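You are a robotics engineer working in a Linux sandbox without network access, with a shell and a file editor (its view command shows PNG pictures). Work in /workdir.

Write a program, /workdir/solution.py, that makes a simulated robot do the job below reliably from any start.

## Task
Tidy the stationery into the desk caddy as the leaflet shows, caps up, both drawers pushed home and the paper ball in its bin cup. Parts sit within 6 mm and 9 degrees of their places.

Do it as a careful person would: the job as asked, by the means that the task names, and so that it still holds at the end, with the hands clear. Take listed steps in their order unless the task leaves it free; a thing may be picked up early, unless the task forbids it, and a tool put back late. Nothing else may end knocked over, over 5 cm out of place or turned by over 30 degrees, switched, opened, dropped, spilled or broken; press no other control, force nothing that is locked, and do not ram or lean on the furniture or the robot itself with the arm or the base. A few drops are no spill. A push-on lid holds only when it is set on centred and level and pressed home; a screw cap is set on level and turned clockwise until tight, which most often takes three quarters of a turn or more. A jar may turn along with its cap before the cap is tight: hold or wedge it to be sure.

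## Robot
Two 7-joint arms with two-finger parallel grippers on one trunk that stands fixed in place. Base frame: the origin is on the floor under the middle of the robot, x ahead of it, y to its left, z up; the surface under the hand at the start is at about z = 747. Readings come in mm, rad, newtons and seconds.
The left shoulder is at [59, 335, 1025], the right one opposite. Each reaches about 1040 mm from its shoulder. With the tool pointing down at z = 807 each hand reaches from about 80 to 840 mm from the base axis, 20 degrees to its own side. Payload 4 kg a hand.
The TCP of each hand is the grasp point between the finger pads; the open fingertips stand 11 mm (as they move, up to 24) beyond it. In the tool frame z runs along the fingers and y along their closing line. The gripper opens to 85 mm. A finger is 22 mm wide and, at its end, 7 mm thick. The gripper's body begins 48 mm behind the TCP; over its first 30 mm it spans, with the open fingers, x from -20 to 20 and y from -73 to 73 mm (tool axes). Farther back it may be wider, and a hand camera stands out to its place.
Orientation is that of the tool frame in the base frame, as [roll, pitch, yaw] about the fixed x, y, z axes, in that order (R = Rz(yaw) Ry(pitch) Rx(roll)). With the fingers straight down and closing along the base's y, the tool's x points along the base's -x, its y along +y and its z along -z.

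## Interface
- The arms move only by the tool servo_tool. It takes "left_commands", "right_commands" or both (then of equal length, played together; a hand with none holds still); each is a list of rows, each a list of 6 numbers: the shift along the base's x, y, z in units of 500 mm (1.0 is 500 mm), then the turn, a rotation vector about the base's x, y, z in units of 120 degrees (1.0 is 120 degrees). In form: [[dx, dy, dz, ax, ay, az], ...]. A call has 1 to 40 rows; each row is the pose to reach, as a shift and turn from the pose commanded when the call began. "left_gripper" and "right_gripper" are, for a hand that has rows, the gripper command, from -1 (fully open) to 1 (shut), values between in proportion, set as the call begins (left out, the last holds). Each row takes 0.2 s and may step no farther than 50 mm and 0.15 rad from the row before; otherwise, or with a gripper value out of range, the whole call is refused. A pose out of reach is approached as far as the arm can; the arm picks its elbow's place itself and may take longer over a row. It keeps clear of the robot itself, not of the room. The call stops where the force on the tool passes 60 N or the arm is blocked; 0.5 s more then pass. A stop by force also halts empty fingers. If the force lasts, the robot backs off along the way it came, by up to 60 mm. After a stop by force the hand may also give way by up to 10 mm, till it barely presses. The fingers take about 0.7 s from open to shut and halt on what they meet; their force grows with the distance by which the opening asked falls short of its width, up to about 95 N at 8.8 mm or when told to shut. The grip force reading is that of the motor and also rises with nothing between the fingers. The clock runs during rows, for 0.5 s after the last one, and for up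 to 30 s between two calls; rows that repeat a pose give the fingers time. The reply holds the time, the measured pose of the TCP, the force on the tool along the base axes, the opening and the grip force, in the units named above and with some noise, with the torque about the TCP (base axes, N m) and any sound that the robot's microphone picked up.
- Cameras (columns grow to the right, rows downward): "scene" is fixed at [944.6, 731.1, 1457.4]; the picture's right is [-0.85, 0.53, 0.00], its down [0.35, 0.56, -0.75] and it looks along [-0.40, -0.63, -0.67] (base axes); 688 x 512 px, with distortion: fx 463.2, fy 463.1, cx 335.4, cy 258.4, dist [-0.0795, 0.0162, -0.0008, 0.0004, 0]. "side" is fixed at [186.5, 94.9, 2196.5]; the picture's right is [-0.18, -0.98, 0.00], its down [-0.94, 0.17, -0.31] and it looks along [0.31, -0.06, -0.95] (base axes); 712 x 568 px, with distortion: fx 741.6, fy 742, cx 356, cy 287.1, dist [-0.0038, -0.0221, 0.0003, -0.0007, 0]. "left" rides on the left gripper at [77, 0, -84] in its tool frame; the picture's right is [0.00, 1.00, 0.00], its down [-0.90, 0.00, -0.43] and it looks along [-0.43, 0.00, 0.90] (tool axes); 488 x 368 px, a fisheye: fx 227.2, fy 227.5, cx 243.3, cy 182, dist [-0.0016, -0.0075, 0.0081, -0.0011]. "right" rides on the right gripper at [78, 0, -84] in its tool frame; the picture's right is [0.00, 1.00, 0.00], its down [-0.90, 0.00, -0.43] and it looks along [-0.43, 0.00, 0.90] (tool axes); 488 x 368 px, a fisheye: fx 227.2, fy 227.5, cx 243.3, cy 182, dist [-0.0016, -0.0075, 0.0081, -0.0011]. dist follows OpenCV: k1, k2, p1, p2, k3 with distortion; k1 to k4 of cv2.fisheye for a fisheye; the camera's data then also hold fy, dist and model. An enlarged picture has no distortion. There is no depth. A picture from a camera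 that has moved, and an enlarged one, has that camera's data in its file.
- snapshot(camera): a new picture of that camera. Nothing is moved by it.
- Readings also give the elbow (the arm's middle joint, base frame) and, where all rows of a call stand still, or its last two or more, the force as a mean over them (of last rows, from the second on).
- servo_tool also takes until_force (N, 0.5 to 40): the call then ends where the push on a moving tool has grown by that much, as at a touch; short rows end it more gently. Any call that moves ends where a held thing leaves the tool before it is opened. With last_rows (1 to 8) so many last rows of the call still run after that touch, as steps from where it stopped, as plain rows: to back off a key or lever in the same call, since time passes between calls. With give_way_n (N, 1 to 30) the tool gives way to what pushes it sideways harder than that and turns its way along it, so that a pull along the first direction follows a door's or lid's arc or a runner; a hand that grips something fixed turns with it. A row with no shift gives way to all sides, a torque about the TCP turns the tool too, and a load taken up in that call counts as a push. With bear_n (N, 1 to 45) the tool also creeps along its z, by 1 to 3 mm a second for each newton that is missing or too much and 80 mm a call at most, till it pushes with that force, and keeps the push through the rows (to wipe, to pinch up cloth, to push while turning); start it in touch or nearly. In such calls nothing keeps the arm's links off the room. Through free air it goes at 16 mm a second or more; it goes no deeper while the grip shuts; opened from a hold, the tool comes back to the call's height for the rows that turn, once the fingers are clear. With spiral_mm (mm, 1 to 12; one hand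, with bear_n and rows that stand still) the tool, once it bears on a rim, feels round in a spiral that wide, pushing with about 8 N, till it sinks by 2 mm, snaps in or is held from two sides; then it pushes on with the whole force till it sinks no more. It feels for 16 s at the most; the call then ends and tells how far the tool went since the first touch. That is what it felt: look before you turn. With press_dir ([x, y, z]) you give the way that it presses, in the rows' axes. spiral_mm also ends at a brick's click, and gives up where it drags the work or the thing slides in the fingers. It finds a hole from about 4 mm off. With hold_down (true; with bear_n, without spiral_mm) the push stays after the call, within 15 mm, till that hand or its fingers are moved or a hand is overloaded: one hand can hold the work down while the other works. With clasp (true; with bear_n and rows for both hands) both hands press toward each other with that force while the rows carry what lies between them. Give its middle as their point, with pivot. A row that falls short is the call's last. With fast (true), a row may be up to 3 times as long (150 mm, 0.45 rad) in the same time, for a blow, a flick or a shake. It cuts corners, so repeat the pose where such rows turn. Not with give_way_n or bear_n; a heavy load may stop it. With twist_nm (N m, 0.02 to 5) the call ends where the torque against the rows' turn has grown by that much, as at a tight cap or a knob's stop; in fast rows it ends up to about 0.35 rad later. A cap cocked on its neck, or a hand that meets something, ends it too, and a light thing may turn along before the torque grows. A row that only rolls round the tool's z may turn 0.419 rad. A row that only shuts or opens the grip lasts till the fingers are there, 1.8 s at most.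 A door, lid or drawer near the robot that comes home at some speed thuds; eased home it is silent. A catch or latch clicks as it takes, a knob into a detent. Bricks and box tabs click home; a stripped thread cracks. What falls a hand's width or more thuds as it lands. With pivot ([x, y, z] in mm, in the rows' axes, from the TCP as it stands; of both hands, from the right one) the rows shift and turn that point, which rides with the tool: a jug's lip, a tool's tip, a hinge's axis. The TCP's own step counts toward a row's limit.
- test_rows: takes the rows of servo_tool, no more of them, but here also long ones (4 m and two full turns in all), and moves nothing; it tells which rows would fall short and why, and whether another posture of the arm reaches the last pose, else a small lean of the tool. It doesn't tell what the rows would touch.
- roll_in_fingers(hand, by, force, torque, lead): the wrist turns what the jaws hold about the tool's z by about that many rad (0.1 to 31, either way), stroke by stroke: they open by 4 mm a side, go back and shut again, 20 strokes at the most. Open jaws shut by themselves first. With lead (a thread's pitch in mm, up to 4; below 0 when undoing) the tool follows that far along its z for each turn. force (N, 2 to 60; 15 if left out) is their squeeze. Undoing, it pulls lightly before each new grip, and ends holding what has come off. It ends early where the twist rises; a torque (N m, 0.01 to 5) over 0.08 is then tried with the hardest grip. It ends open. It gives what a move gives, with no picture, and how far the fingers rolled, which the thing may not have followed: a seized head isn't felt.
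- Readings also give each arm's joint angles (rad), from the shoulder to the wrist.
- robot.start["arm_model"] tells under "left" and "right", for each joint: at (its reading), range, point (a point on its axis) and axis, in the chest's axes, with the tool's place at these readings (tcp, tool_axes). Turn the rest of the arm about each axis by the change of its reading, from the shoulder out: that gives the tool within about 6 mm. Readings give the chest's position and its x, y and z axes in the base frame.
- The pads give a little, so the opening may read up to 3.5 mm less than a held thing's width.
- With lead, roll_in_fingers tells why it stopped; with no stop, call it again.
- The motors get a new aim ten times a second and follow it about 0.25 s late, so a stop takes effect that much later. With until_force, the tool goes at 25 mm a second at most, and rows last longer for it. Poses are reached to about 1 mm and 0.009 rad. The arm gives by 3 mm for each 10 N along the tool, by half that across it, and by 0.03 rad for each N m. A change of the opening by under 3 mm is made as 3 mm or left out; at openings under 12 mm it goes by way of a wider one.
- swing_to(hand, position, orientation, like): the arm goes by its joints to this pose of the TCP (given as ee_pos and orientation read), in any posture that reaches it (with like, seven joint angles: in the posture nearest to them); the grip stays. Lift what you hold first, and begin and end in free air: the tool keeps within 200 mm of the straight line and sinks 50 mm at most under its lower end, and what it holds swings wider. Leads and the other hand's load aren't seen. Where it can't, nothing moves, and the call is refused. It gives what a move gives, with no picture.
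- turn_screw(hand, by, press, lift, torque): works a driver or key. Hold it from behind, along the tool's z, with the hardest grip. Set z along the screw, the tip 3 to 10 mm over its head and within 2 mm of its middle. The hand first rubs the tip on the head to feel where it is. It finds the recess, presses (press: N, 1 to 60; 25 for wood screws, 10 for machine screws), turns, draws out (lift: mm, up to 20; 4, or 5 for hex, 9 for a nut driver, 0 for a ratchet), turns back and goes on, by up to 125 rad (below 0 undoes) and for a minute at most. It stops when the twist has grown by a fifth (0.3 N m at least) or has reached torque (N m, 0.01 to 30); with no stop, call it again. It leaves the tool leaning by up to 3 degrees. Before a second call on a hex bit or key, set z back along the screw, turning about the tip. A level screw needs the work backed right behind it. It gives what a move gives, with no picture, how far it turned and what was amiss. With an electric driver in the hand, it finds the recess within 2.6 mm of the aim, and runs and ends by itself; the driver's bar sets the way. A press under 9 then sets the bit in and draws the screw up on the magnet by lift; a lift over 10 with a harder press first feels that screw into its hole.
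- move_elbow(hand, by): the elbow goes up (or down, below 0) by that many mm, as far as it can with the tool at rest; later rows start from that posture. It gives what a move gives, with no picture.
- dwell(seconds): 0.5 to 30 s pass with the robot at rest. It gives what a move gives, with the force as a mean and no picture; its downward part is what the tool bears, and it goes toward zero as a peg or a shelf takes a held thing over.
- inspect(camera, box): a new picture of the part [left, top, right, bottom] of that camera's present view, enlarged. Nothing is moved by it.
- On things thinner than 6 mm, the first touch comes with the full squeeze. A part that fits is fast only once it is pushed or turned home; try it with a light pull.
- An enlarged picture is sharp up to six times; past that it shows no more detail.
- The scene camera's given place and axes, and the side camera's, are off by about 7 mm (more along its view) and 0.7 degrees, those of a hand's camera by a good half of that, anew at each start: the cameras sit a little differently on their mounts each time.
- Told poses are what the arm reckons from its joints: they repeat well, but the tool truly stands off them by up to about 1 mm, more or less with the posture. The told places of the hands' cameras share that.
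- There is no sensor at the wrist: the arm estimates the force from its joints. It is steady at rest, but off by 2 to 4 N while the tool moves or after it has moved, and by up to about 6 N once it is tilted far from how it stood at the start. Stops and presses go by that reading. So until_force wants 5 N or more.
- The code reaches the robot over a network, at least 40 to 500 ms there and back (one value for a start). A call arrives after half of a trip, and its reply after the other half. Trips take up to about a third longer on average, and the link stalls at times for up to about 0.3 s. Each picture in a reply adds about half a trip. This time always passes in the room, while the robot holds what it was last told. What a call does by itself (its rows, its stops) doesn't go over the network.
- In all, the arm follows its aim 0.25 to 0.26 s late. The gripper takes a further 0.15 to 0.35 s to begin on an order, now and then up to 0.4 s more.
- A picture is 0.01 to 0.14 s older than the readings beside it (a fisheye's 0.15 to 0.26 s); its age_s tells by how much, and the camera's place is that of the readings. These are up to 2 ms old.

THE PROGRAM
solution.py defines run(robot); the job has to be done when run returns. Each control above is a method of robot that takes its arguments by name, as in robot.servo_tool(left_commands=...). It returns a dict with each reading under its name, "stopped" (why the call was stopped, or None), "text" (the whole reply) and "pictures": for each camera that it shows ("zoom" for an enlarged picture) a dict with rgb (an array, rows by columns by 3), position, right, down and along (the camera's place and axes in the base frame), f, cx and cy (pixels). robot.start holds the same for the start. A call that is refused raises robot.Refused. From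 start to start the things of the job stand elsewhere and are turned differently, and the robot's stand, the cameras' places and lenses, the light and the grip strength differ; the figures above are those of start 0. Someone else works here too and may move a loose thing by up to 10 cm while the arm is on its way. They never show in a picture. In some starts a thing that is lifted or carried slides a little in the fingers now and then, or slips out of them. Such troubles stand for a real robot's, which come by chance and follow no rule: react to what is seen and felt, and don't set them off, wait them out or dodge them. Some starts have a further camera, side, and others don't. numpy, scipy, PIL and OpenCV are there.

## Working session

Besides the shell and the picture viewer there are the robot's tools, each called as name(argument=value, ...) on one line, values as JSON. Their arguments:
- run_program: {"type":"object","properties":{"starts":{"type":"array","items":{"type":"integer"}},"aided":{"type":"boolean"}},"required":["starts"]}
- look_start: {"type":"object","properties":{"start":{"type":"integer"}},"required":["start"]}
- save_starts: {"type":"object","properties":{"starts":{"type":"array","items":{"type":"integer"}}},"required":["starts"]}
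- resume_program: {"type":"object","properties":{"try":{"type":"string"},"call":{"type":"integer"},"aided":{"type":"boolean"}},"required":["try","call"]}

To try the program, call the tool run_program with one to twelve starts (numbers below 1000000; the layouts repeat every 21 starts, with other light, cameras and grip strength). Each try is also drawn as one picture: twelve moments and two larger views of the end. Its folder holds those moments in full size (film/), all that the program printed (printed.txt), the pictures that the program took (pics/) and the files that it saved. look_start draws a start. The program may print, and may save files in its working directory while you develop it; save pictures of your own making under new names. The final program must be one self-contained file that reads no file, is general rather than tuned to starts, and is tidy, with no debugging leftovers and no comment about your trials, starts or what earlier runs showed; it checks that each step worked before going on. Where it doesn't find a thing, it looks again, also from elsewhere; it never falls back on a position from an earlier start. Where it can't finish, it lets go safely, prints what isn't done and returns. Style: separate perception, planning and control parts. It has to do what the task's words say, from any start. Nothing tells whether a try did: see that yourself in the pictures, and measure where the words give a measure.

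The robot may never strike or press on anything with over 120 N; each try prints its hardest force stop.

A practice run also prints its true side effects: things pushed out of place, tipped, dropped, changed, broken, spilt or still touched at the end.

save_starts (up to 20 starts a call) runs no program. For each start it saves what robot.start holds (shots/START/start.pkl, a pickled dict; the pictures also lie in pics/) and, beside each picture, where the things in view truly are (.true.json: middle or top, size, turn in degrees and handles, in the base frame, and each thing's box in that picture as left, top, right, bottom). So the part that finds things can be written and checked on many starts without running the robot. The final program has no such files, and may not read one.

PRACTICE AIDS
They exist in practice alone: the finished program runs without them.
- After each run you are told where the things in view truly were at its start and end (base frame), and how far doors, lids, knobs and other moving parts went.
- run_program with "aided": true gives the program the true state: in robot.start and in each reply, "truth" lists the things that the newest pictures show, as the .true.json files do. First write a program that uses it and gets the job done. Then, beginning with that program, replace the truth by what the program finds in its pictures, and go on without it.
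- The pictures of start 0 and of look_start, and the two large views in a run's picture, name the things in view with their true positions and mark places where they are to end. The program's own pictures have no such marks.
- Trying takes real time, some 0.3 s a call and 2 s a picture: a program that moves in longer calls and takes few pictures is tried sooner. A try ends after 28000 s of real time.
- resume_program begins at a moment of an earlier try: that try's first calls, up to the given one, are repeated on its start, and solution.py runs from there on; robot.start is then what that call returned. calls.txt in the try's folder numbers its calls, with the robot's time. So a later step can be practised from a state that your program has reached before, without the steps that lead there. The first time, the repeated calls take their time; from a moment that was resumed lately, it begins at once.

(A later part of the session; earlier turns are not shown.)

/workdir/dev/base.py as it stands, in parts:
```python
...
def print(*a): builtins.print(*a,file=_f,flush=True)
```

resume_program(try="012_start1", call=177, aided=true)

```text
start 1: the program ran to its end; ended at 1257 s after 556 calls; force stops 0; side effects: tidy ball is still touched; picture: runs/014_start1/film.png
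truly, at the start (base frame, mm): desk caddy middle [663.0, -71.0, 806.0], turned -89.0 degrees; pocket punch middle [674.0, 167.0, 774.0], turned 106.0 degrees; pocket stapler middle [562.0, 412.0, 771.0], turned -72.0 degrees; memo block middle [726.0, -389.0, 794.0], turned -2.0 degrees; paste stick middle [470.0, -203.0, 805.0], turned -156.0 degrees; correction fluid middle [577.0, 237.0, 793.0], turned 6.0 degrees; board marker middle [626.0, -331.0, 766.0], turned -93.0 degrees; board marker middle [607.0, -429.0, 766.0], turned 90.0 degrees; sticky tape middle [547.0, 122.0, 764.0], turned 3.0 degrees; staple box middle [751.0, 308.0, 766.0], turned 38.0 degrees; clip drawer middle [400.0, 43.0, 774.0], turned -179.0 degrees; clip drawer middle [793.0, -86.0, 774.0], turned 1.0 degrees; paper ball middle [559.0, -262.0, 773.0], turned -76.0 degrees
truly, at the end (base frame, mm): desk caddy middle [663.0, -71.0, 806.0], turned -89.0 degrees; pocket punch middle [676.0, 168.0, 774.0], turned 106.0 degrees; pocket stapler middle [667.0, 48.0, 811.0], turned 121.0 degrees; memo block middle [709.0, -41.0, 800.0], turned 91.0 degrees; paste stick middle [711.0, -99.0, 811.0], turned -47.0 degrees; correction fluid middle [615.0, 48.0, 799.0], turned -73.0 degrees; board marker middle [626.0, -331.0, 766.0], turned -93.0 degrees; board marker middle [607.0, -429.0, 766.0], turned 90.0 degrees; sticky tape middle [547.0, 122.0, 764.0], turned 3.0 degrees; staple box middle [751.0, 308.0, 766.0], turned 38.0 degrees; clip drawer middle [400.0, 43.0, 774.0], turned -179.0 degrees; clip drawer middle [793.0, -86.0, 774.0], turned 1.0 degrees; paper ball middle [460.0, -560.0, 1075.0], turned 147.0 degrees
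truly, parts that move: end desk cable flap turns from 0 (shut) to 95 (open) degrees: -0 at the start, -0 to -0 on the way, -0 at the end
```

```bash
cd /workdir/runs/014_start1 && grep -v '   swing\|   line' log.txt | sed 's/np.float64//g' | cut -c1-200 | awk '!/ held | miss | in  /' | head -100
```

```text
 177      0 CHECKPOINT staple box rt 228 cpu 0
 177      0 plan staple box 1.0 l30/w55@[743. 302. 784.] > l30/w55@[641. -48. 829.]out0 rt 228
 181    372 recheck staple box 0.89 0.4 0.1 | err [-0.17 -0.05  0.45] dyaw 180 tilt 0
 188    383 SETBACK staple box the fingers missed the staple box | err [-0.04 -0.1   0.03] dyaw 180 tilt 0
 205    415 examine staple box [(0.87)] | err [ 0.47 -0.23 -0.34] dyaw 180 tilt 0
 205    415 plan staple box 1.0 l30/w55@[743. 301. 783.] > l30/w55@[641. -48. 829.]out0 rt 265
 211    426 recheck staple box 0.9 0.3 0.1 | err [ 0.47 -0.23 -0.34] dyaw 180 tilt 0
 219    439 SETBACK staple box the fingers missed the staple box | err [ 0.54 -0.2  -0.08] dyaw 180 tilt 0
 236    471 examine staple box [(0.89)] | err [ 0.24  0.03 -0.13] dyaw -180 tilt 0
 236    471 plan staple box 1.0 l30/w55@[743. 302. 784.] > l30/w55@[641. -48. 829.]out0 rt 305
 242    482 recheck staple box 0.88 0.2 0.1 | err [ 0.24  0.03 -0.13] dyaw -180 tilt 0
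 249    494 SETBACK staple box the fingers missed the staple box | err [ 0.35 -0.15 -0.02] dyaw 180 tilt 0
 249    494 CHECKPOINT tape rt 323 cpu 3
 249    494 plan tape 1.1 l15/w49@[550. 119. 784.] > l15/w49@[642.  -3. 830.]out0 rt 323
 259    515 recheck tape 0.76 0.4 0.0 | err [-0.53  0.02 -0.17] dyaw -5 tilt 0
 267    527 SETBACK tape the fingers missed the tape | err [-0.18 -0.06 -0.42] dyaw -5 tilt 0
 286    569 examine tape [(0.75)] | err [ 0.05 -0.31 -0.33] dyaw -5 tilt 0
 286    569 plan tape 1.1 l15/w49@[550. 118. 784.] > l15/w49@[642.  -3. 830.]out0 rt 373
 291    576 recheck tape 0.75 0.3 0.0 | err [ 0.05 -0.31 -0.33] dyaw -5 tilt 0
 302    591 SETBACK tape the fingers missed the tape | err [ 0.15 -0.09 -0.49] dyaw -5 tilt 0
 314    611 examine tape [(0.79)] | err [ 0.57  0.34 -0.35] dyaw -12 tilt 0
 314    611 plan tape 1.1 l15/w49@[550. 118. 784.] > l15/w49@[642.  -3. 830.]out0 rt 403
 319    618 recheck tape 0.77 0.1 0.0 | err [ 0.57  0.34 -0.35] dyaw -12 tilt 0
 327    630 SETBACK tape the fingers missed the tape | err [ 0.54  0.47 -0.32] dyaw -12 tilt 0
 327    630 CHECKPOINT punch rt 416 cpu 5
 327    630 plan punch 5.5 l15/w48@[675. 180. 800.] > l75/w48@[504. -54. 795.] > r30/w57@[500. -98. 838.] > r30/w57@[691.  31. 844.]out0 rt 416
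 332    637 recheck punch 0.67 0.4 0.1 | err [0.39 0.22 0.19] dyaw -0 tilt 0
 335    643 SETBACK punch the fingers met something at the punch | err [0.77 0.09 0.22] dyaw -0 tilt 0
 335    643 plan punch 5.5 l15/w48@[675. 180. 800.] > l75/w48@[504. -54. 795.] > r30/w57@[500. -98. 838.] > r30/w57@[691.  31. 844.]out0 rt 427
 339    647 recheck punch 0.68 1.4 0.1 | err [-1.23 -0.91  0.22] dyaw -0 tilt 0
 342    652 SETBACK punch the fingers met something at the punch | err [-0.01 -0.29  0.14] dyaw -0 tilt 0
 342    652 plan punch 5.5 l15/w48@[676. 181. 800.] > l75/w48@[504. -54. 795.] > r30/w57@[500. -98. 838.] > r30/w57@[691.  31. 844.]out0 rt 434
 346    656 recheck punch 0.66 0.1 0.1 | err [-0.01 -0.29  0.14] dyaw -0 tilt 0
 349    662 SETBACK punch the fingers met something at the punch | err [-0.02 -0.24  0.17] dyaw -0 tilt 0
 349    662 CHECKPOINT memo block rt 441 cpu 8
 349    662 plan memo block 1.1 r30/w35@[ 715. -388.  835.] > r30/w35@[710. -52. 841.]out0 rt 441
 355    672 recheck memo block 0.89 0.3 0.0 | err [ 0.37  0.71 -0.42] dyaw 180 tilt 0
 364    684 plan memo block 0.6 r30/w35@[710. -52. 841.]out0 rt 457
 405    739 floor  True [ 0.4   0.06  0.85  0.   -0.    0.  ] 
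 408    740 end  [-0.16  0.12 -0.32  0.19  0.41 -0.04] 
 410    745 DONE memo block | err [-0.04 -0.25 -0.7 ] dyaw 179 tilt 0
 410    745 CHECKPOINT paste stick rt 518 cpu 9
 410    745 plan paste stick 1.2 r30/w25@[ 463. -195.  860.] > r30/w25@[ 706. -109.  867.]out0 rt 518
 418    761 recheck paste stick 0.84 1.4 0.0 | err [-0.14 -0.36 -1.68] dyaw 152 tilt 0
 424    770 plan paste stick 0.2 r29/w25@[ 708. -107.  867.]out0 rt 535
 452    817 floor  True [-0.51 -0.06  0.18  0.    0.   -0.  ] 
 455    818 end  [ 0.64  0.25 -0.27  0.32 -0.34  0.11] 
 457    823 DONE paste stick | err [ 0.6   0.13 -0.81] dyaw -42 tilt 0
 457    823 CHECKPOINT correction fluid rt 592 cpu 11
 457    823 plan correction fluid 0.8 l0/w14@[577. 237. 838.] > l0/w14@[616.  47. 843.]out0 rt 592
 465    841 recheck correction fluid 0.44 1.1 0.0 | err [-0.36  0.15  0.26] dyaw -1 tilt 0
 473    852 plan correction fluid 0.2 l0/w14@[615.  47. 843.]out0 rt 615
 518    917 floor  True [-0.52  0.35  1.01  0.    0.   -0.  ] 
 521    918 end  [ 0.63 -0.47 -1.14 -0.09 -0.22  0.05] 
 523    922 DONE correction fluid | err [ 0.51 -0.73 -0.85] dyaw -16 tilt 0
 523    922 CHECKPOINT stapler rt 691 cpu 13
 523    922 plan stapler 4.3 l30/w21@[559. 419. 785.] > l60/w21@[480. 234. 812.] > l15/w21@[480. 210. 841.] > l15/w21@[659.  48. 846.]out0 rt 691
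 529    935 recheck stapler 0.49 0.9 0.1 | err [-0.26 -0.17 -0.25] dyaw 0 tilt 0
 539    948 plan stapler 3.9 l62/w21@[480. 234. 811.] > l15/w21@[480. 210. 841.] > l15/w21@[659.  48. 846.]out0 rt 710
 557    985 plan stapler 0.5 l15/w21@[480. 210. 841.] > l15/w21@[659.  48. 846.]out0 rt 746
 566   1003 recheck stapler 0.67 0.7 0.3 | err [ 0.22 -0.22 -0.17] dyaw 111 tilt 90
 576   1016 plan stapler 0.2 l15/w21@[659.  48. 847.]out0 rt 768
 606   1057 floor  True [-0.7   0.24  0.99  0.    0.   -0.  ] 
 609   1058 end  [ 0.91 -0.13 -0.48  0.05 -0.02  0.14] 
 611   1062 DONE stapler | err [ 1.09  0.54 -1.12] dyaw -60 tilt 90
 611   1062 CHECKPOINT paper ball rt 817 cpu 16
 611   1062 plan paper ball 2.3 r0/w34@[ 557. -263.  790.] > r0/w34@[ 684. -162.  848.]out55 rt 817
 617   1074 recheck paper ball 0.54 1.5 0.0 | err [-1.55 -1.39  0.84] dyaw 78 tilt 0
 625   1086 SETBACK paper ball the fingers missed the paper ball | err [-0.89 -0.04  0.87] dyaw 77 tilt 0
 639   1108 examine paper ball [(0.67)] | err [ 1.11 -0.03 -0.67] dyaw 77 tilt 0
 639   1108 plan paper ball 2.3 r0/w34@[ 560. -263.  788.] > r0/w34@[ 684. -162.  848.]out55 rt 851
 646   1122 recheck paper ball 0.48 1.7 0.0 | err [ 1.11 -0.03 -0.67] dyaw 77 tilt 0
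 655   1135 SETBACK paper ball the fingers missed the paper ball | err [ 0.41  1.51 -0.78] dyaw 76 tilt 0
 669   1156 examine paper ball [(0.64)] | err [-1.56  0.94 -0.17] dyaw 78 tilt 0
 669   1156 plan paper ball 2.3 r0/w34@[ 558. -260.  789.] > r0/w34@[ 684. -162.  848.]out55 rt 885
 676   1169 recheck paper ball 0.54 1.1 0.0 | err [-1.56  0.94 -0.17] dyaw 78 tilt 0
 682   1179 SETBACK paper ball the paper ball slipped out of the fingers | err [-1.88 -0.07 44.77] dyaw 79 tilt 0
 682   1179 CHECKPOINT orange marker rt 902 cpu 19
 682   1179 plan orange marker 1.6 r30/w16@[ 591. -428.  784.] > r60/w16@[648. -89. 839.]out0 rt 902
 688   1188 recheck orange marker 0.41 4.3 0.3 | err [-3.82  0.54 -1.67] dyaw 180 tilt 90
 688   1188 SETBACK orange marker the orange marker isn't where it was | err [0.1  0.91 0.  ] dyaw 180 tilt 90
 702   1214 examine orange marker [(0.78), (0.39)] | err [ 0.28  0.3  -1.47] dyaw 180 tilt 90
 702   1214 plan orange marker 1.6 r30/w16@[ 595. -429.  785.] > r60/w16@[648. -89. 839.]out0 rt 939
 705   1219 SETBACK orange marker the robot refused a move: it found no way there; nothing moved | err [ 0.28  0.3  -1.47] dyaw 180 tilt 90
 705   1219 plan orange marker 1.6 r30/w16@[ 595. -429.  785.] > r60/w16@[648. -89. 839.]out0 rt 946
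 706   1221 SETBACK orange marker the robot refused a move: it found no way there; nothing moved | err [ 0.28  0.3  -1.47] dyaw 180 tilt 90
 706   1221 CHECKPOINT green marker rt 947 cpu 20
 706   1221 plan green marker 1.3 r0/w16@[ 626. -332.  782.] > r90/w16@[ 606. -117.  827.]out0 rt 948
 711   1230 recheck green marker 0.35 0.9 0.0 | err [ 0.45 -0.59 -1.45] dyaw -180 tilt 90
 715   1236 SETBACK green marker the fingers met something at the green marker | err [-0.4  -0.93 -1.2 ] dyaw -180 tilt 90
 715   1236 plan green marker 1.3 r0/w16@[ 626. -332.  783.] > r90/w16@[ 606. -117.  827.]out0 rt 964
 719   1239 recheck green marker 0.35 0.5 0.3 | err [-0.4  -0.93 -1.2 ] dyaw -180 tilt 90
 722   1244 SETBACK green marker the fingers met something at the green marker | err [-0.05 -0.53 -1.13] dyaw 180 tilt 90
 722   1244 plan green marker 1.3 r0/w16@[ 626. -332.  783.] > r90/w16@[ 606. -117.  827.]out0 rt 974
 726   1248 recheck green marker 0.35 0.4 0.0 | err [-0.05 -0.53 -1.13] dyaw 180 tilt 90
 729   1253 SETBACK green marker the fingers met something at the green marker | err [-0.16 -0.39 -0.81] dyaw -180 tilt 90
 731   1257 END rt 988 cpu 21
```

```bash
cd /workdir/runs/014_start1 && for r in "182 188" "260 267" "333 335" "618 625" "677 682" "712 715"; do set -- $r; awk -v a=$1 -v b=$2 '$1>=a && $1<=b' log.txt | grep '   line' | cut -c1-170; echo; done; grep ' miss \| in  ' log.txt | cut -c1-120 | head -40; grep '   line' log.txt | awk '$6=="[0." && $7=="0." && $8=="0.]"' | sed 's/.*\] w/w/' | tr '\n' ';'
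```

```text
 182    375    line  l 10 [ 19.72  14.81 -42.75] [740.2 300.1 788.5] F [-1.1, 0.5, 0.6] w 65.1 0.1  
 183    376    line  l 3 [ 2.6   1.54 -4.74] [743.  301.4 784.3] F [-1.9, 0.4, 1.2] w 65.1 0.1  
 184    377    line  l 1 [-0.2   0.24 -0.54] [743.  301.6 784.6] F [-1.8, 0.5, 1.1] w 65.1 0.1  
 185    378    line  l 1 [-0.2   0.04 -0.84] [743.1 301.3 783.6] F [-1.4, 0.9, 0.9] w 65.1 0.0  
 186    380    line  l 1 [0. 0. 0.] [743.1 301.3 783.4] F [-1.4, 1.0, 1.0] w 54.8 3.6 53.4 
 187    381    line  l 1 [0. 0. 0.] [743.1 301.3 783.4] F [-1.4, 0.9, 1.0] w 64.8 0.0 64.9 
 188    383    line  l 4 [-22.18 -16.45  47.95] [720.3 284.6 831. ] F [-0.2, 1.1, -0.2] w 64.8 0.0  

 260    518    line  l 10 [  9.    -9.2  -47.04] [548.7 119.5 790.1] F [-0.7, -0.1, -0.4] w 58.8 0.1  
 261    520    line  l 4 [ 1.26 -0.93 -6.54] [550.6 118.7 783.5] F [-0.6, 0.3, -0.1] w 58.8 0.1  
 262    521    line  l 1 [-0.64 -0.13  0.06] [549.1 118.5 783.5] F [-0.9, 0.3, -0.1] w 58.8 0.1  
 263    522    line  l 1 [0.86 0.07 0.06] [550.8 118.5 783.2] F [-1.3, 0.0, 0.0] w 58.8 0.0  
 264    523    line  l 1 [0. 0. 0.] [550.6 118.6 783.2] F [-1.4, -0.4, -0.1] w 48.1 2.8 47.0 
 265    525    line  l 1 [0. 0. 0.] [550.6 118.6 783.1] F [-1.4, -0.3, -0.1] w 58.8 0.2 59.0 
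 266    526    line  l 4 [-10.34  10.33  53.6 ] [540.2 129.5 837.8] F [-1.3, 0.3, 0.3] w 58.8 0.0  
 267    527    line  l 1 [ 0.06 -0.57 -1.1 ] [540.  129.  836.2] F [-1.5, 0.6, 0.4] w 58.8 0.1  

 333    641    line  l 10 [ -3.21  12.09 -47.24] [676.2 177.6 813.6] F [0.5, 2.3, 3.1] w 57.4 0.1  stopped in row 10 (left hand): the force on the tool changed by as much
 334    642    line  l 3 [  2.92 -11.38  39.39] [679.2 165.4 851.9] F [-1.2, 1.2, -1.0] w 57.4 0.1  
 335    643    line  l 1 [-0.08  0.82  1.09] [678.6 166.6 852.5] F [-1.2, 1.4, -0.3] w 57.0 0.0  

 618   1077    line  r 10 [  0.61   0.96 -49.33] [ 558.1 -262.9  795.4] F [-0.1, 0.6, 0.7] w 44.4 0.0  
 619   1078    line  r 1 [0.01 0.86 0.57] [ 558.  -261.8  796. ] F [0.9, 1.5, -0.1] w 44.4 0.1  
 620   1080    line  r 4 [ 0.11 -0.24 -6.03] [ 558.3 -261.3  789.9] F [0.6, 0.4, 1.4] w 44.4 0.1  
 621   1081    line  r 1 [-0.19 -0.74  0.07] [ 558.4 -262.6  790.2] F [0.5, 0.5, 1.4] w 44.4 0.0  
 622   1082    line  r 1 [-0.29  0.56 -0.23] [ 557.7 -262.   790.6] F [0.9, -0.3, 0.7] w 44.4 0.1  
 623   1083    line  r 1 [0. 0. 0.] [ 557.8 -262.1  790.8] F [0.6, -0.2, 1.2] w 31.1 3.7 29.8 
 624   1084    line  r 1 [0. 0. 0.] [ 557.8 -262.1  790.8] F [0.8, 0.0, 0.7] w 43.7 0.1 43.8 
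 625   1086    line  r 4 [ 0.31  0.06 54.17] [ 558.1 -261.8  844.6] F [0.7, 0.8, -1.0] w 43.7 0.1  

 677   1172    line  r 10 [  0.81  -0.67 -49.03] [ 558.8 -260.8  794.6] F [0.5, 0.6, 1.3] w 44.0 0.1  
 678   1174    line  r 3 [ 0.51  0.03 -5.63] [ 559.6 -260.7  789.6] F [0.7, 0.0, 1.3] w 44.0 0.1  
 679   1175    line  r 1 [-0.29 -0.07 -0.63] [ 559.4 -260.7  789.2] F [1.1, 0.4, 0.2] w 44.0 0.1  
 680   1176    line  r 1 [-0.09 -0.07 -0.23] [ 559.7 -260.6  788.4] F [0.8, 0.4, 1.1] w 44.0 0.0  
 681   1177    line  r 1 [0. 0. 0.] [ 559.8 -260.8  789. ] F [0.6, 0.5, 2.3] w 29.6 6.0 29.8 
 682   1179    line  r 5 [-0.49  0.03 44.97] [ 558.5 -261.   833.9] F [1.6, -0.3, -2.2] w 29.6 5.4  

 712   1233    line  r 10 [ -0.32  -0.72 -48.25] [ 626.3 -331.9  803.4] F [0.3, -1.7, 0.4] w 28.9 6.1  stopped in row 10 (right hand): the force on the tool changed by as
 713   1234    line  r 3 [-1.07  0.   34.25] [ 624.7 -332.1  838.9] F [0.3, -0.3, -1.0] w 28.5 6.1  
 714   1235    line  r 1 [ 0.53  0.2  -1.25] [ 624.9 -331.6  837.2] F [0.4, 0.0, 0.2] w 28.5 5.9  
 715   1236    line  r 1 [ 0.33 -0.3   0.45] [ 625.6 -332.2  838.4] F [0.7, 0.2, 0.0] w 28.5 5.7  

 382    713 miss  61.49075399721493 [ 0.18 -1.06  1.42  0.2   0.26 -0.02] 
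 388    718 miss  50.49075399721493 [-1.14 -0.58 -0.3  -0.11  0.25 -0.56] 
 394    723 miss  50.49075399721493 [-0.1  -0.6   0.2  -0.41 -0.04 -0.09] 
 400    728 miss  50.49075399721493 [ 0.23  0.19  0.6   0.07 -0.17 -0.07] 
 401    731 in  39.49075399721493 False [-0.01 -0.23 -0.06 -0.   -0.    0.  ] 
 402    733 in  4 False [-0.04 -0.37  0.13  0.    0.   -0.  ] 
 404    736 in  0 False [-0.35 -0.25 -0.95 -0.    0.   -0.  ] 
 441    800 miss  61.49075399721493 [ 0.38  0.59  1.43  0.2  -0.04 -0.13] 
 447    806 miss  50.49075399721493 [-0.04  0.29  0.32 -0.1  -0.28 -0.19] 
 448    809 in  39.49075399721493 False [-0.16 -0.26 -0.01  0.    0.01 -0.  ] 
 449    811 in  4 False [-0.43 -1.08 -0.15 -0.01  0.    0.01] 
 451    814 in  0 False [ 0.24  0.43 -0.26  0.   -0.   -0.  ] 
 494    890 miss  61.49075399721493 [ 0.34 -1.02  0.88 -0.33  0.04 -0.06] 
 500    895 miss  50.49075399721493 [ 0.29 -0.52  0.46 -0.38 -0.02 -0.09] 
 506    900 miss  50.49075399721493 [ 0.2  -0.27  0.39  0.   -0.33 -0.09] 
 512    905 miss  50.49075399721493 [ 0.19 -0.12  0.18 -0.02 -0.38 -0.11] 
 513    908 in  39.49075399721493 False [-0.46  0.08 -0.22  0.    0.01 -0.  ] 
 514    910 in  4 False [ 0.19 -0.3   0.09 -0.    0.   -0.  ] 
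 517    914 in  0 False [ 0.56 -0.17 -1.01  0.   -0.    0.  ] 
 592   1037 miss  61.49075399721493 [-0.12  0.26  0.01  0.07  0.17  0.02] 
 598   1042 miss  50.49075399721493 [-0.29  0.06  0.12 -0.32  0.1   0.08] 
 599   1046 in  39.49075399721493 False [-0.09  0.04 -0.08 -0.    0.   -0.  ] 
 602   1050 in  4 False [-0.12  0.39  0.03  0.01  0.   -0.  ] 
 605   1054 in  0 False [-0.09 -0.08 -0.79 -0.   -0.    0.  ] 
w 65.1 0.0 64.9 ;w 54.8 3.6 53.4 ;w 64.8 0.0 64.9 ;w 64.8 0.0 64.9 ;w 54.8 4.9 53.4 ;w 64.8 0.0 64.9 ;w 64.8 0.1 64.9 ;w 54.8 4.9 53.4 ;w 64.8 0.1 64.9 ;w 58.8 0.0 59.0 ;w 48.1 2.8 47.0 ;w 58.8 0.2 59.0 ;w 58.8 0.1 59.0 ;w 48.1 1.9 47.0 ;w 58.8 0.1 59.0 ;w 58.8 0.0 59.0 ;w 47.7 2.0 47.0 ;w 59.6 0.1 59.0 ;w 59.6 0.1 57.9 ;w 57.0 0.1 57.9 ;w 57.0 0.0 57.9 ;w 45.1 0.1 45.2 ;w 35.5 19.4 32.7 ;w 45.5 0.0 45.2 ;w 35.5 0.1 35.3 ;w 25.5 17.6 23.3 ;w 35.1 0.0 35.3 ;w 24.1 0.0 24.0 ;w 14.8 19.6 12.0 ;w 23.7 0.1 24.0 ;w 31.4 0.0 31.2 ;w 21.5 19.1 18.7 ;w 31.4 0.0 31.2 ;w 31.4 0.0 31.2 ;w 21.5 18.9 18.7 ;w 31.4 0.0 31.2 ;w 44.4 0.1 43.8 ;w 31.1 3.7 29.8 ;w 43.7 0.1 43.8 ;w 43.7 0.2 43.8 ;w 29.6 4.4 29.8 ;w 44.0 0.1 43.8 ;w 44.0 0.1 43.8 ;w 29.6 6.0 29.8 ;w 28.5 7.2 26.2 ;w 28.5 5.9 26.2 ;w 28.5 5.3 26.2 ;w 28.5 5.7 26.2 ;w 28.5 5.8 26.2 ;w 28.5 5.5 26.2 ;
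```

```bash
cd /workdir/runs/014_start1 && awk '$1>=694 && $1<=710' log.txt | grep '   line\|   swing' | cut -c1-150; tail -5 calls.txt; cd /workdir; python3 - <<'E'
import cv2,numpy as np,glob
for n in ('0114','0190','0210','0234','0240','0283','0307'):
    f=glob.glob(f'/workdir/runs/012_start1/pics/{n[1:]}_zoom.png')
    for g in f:
        im=cv2.imread(g).mean(-1); print(n,np.percentile(im,[5,25,50,75,95,99]).round())
E
ls runs/012_start1/pics | tail -5; du -sh runs; df -h /workdir | tail -1
```

```text
 696   1204    swing r [ 549.9 -395.5  912.7] qerr 0.01 perr 0.3 5.4 
 699   1209    swing r [ 530.4 -402.6  884.9] qerr 0.01 perr 0.5 5.6 
 700   1212    swing r [ 589.8 -442.4  923.5] qerr 0.07 perr 0.2 6.3 
 703   1215    line  r 1 [ 0.  0. 10.] [ 589.5 -442.   932.9] F [0.6, 0.2, -1.4] w 28.5 5.6  
 704   1216    line  r 1 [0. 0. 0.] [ 589.6 -442.   932.9] F [0.6, 0.2, -1.5] w 28.5 5.9 26.2 
 705   1219    swing r [ 690.6 -378.3  934.3] qerr 0.05 perr 0.3 5.7 
 706   1221    line  r 1 [0. 0. 0.] [ 690.7 -378.3  934.1] F [1.8, 0.4, 0.1] w 28.5 5.3 26.2 
 707   1222    line  r 1 [0. 0. 0.] [ 690.7 -378.3  934.2] F [1.8, 0.5, 0.2] w 28.5 5.7 26.2 
 708   1226    swing r [ 654.6 -277.6  881.9] qerr 0.01 perr 0.7 5.9 
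 709   1228    swing r [ 625.8 -331.2  837. ] qerr 0.03 perr 0.6 5.9 
727 1250.4 s servo_tool
728 1251.8 s servo_tool
729 1252.7 s servo_tool
730 1253.8 s swing_to
731 1257.1 s swing_to
349_zoom.png
355_zoom.json
355_zoom.png
356_zoom.json
356_zoom.png
944M	runs
/dev/vda        252G  2.5G   79G   4% /
```

```bash
cd /workdir; python3 - <<'E'
import cv2,numpy as np,glob
F=sorted(glob.glob('/workdir/runs/012_start1/pics/*_zoom.png'))
S=F[:2]+F[12:14]+F[-24::2]
T=[]
for g in S:
    im=cv2.imread(g); t=cv2.resize(im,(160,160),interpolation=cv2.INTER_AREA); T.append(t); print(g[-12:-9],np.percentile(im.mean(-1),[5,50,75,99]).round(),end='; ')
cv2.imwrite('my/a.png',np.vstack([np.hstack(T[:8]),np.hstack(T[8:16])]))
E
```

```text
008 [ 20. 142. 155. 165.]; 012 [ 31. 112. 129. 147.]; 061 [ 12. 106. 137. 155.]; 068 [ 12. 129. 147. 156.]; 253 [ 19.  81. 135. 148.]; 259 [ 18.  73. 128. 144.]; 265 [ 19.  77. 136. 153.]; 272 [ 17.  73. 128. 144.]; 278 [ 15.  58.  80. 152.]; 304 [  3.  56. 111. 129.]; 324 [  3.  64. 115. 137.]; 330 [  3.  67. 121. 143.]; 336 [  3.  67. 111. 148.]; 342 [  2.  60. 101. 135.]; 348 [  3.  67. 111. 148.]; 355 [  8.  67.  85. 172.]; 
```

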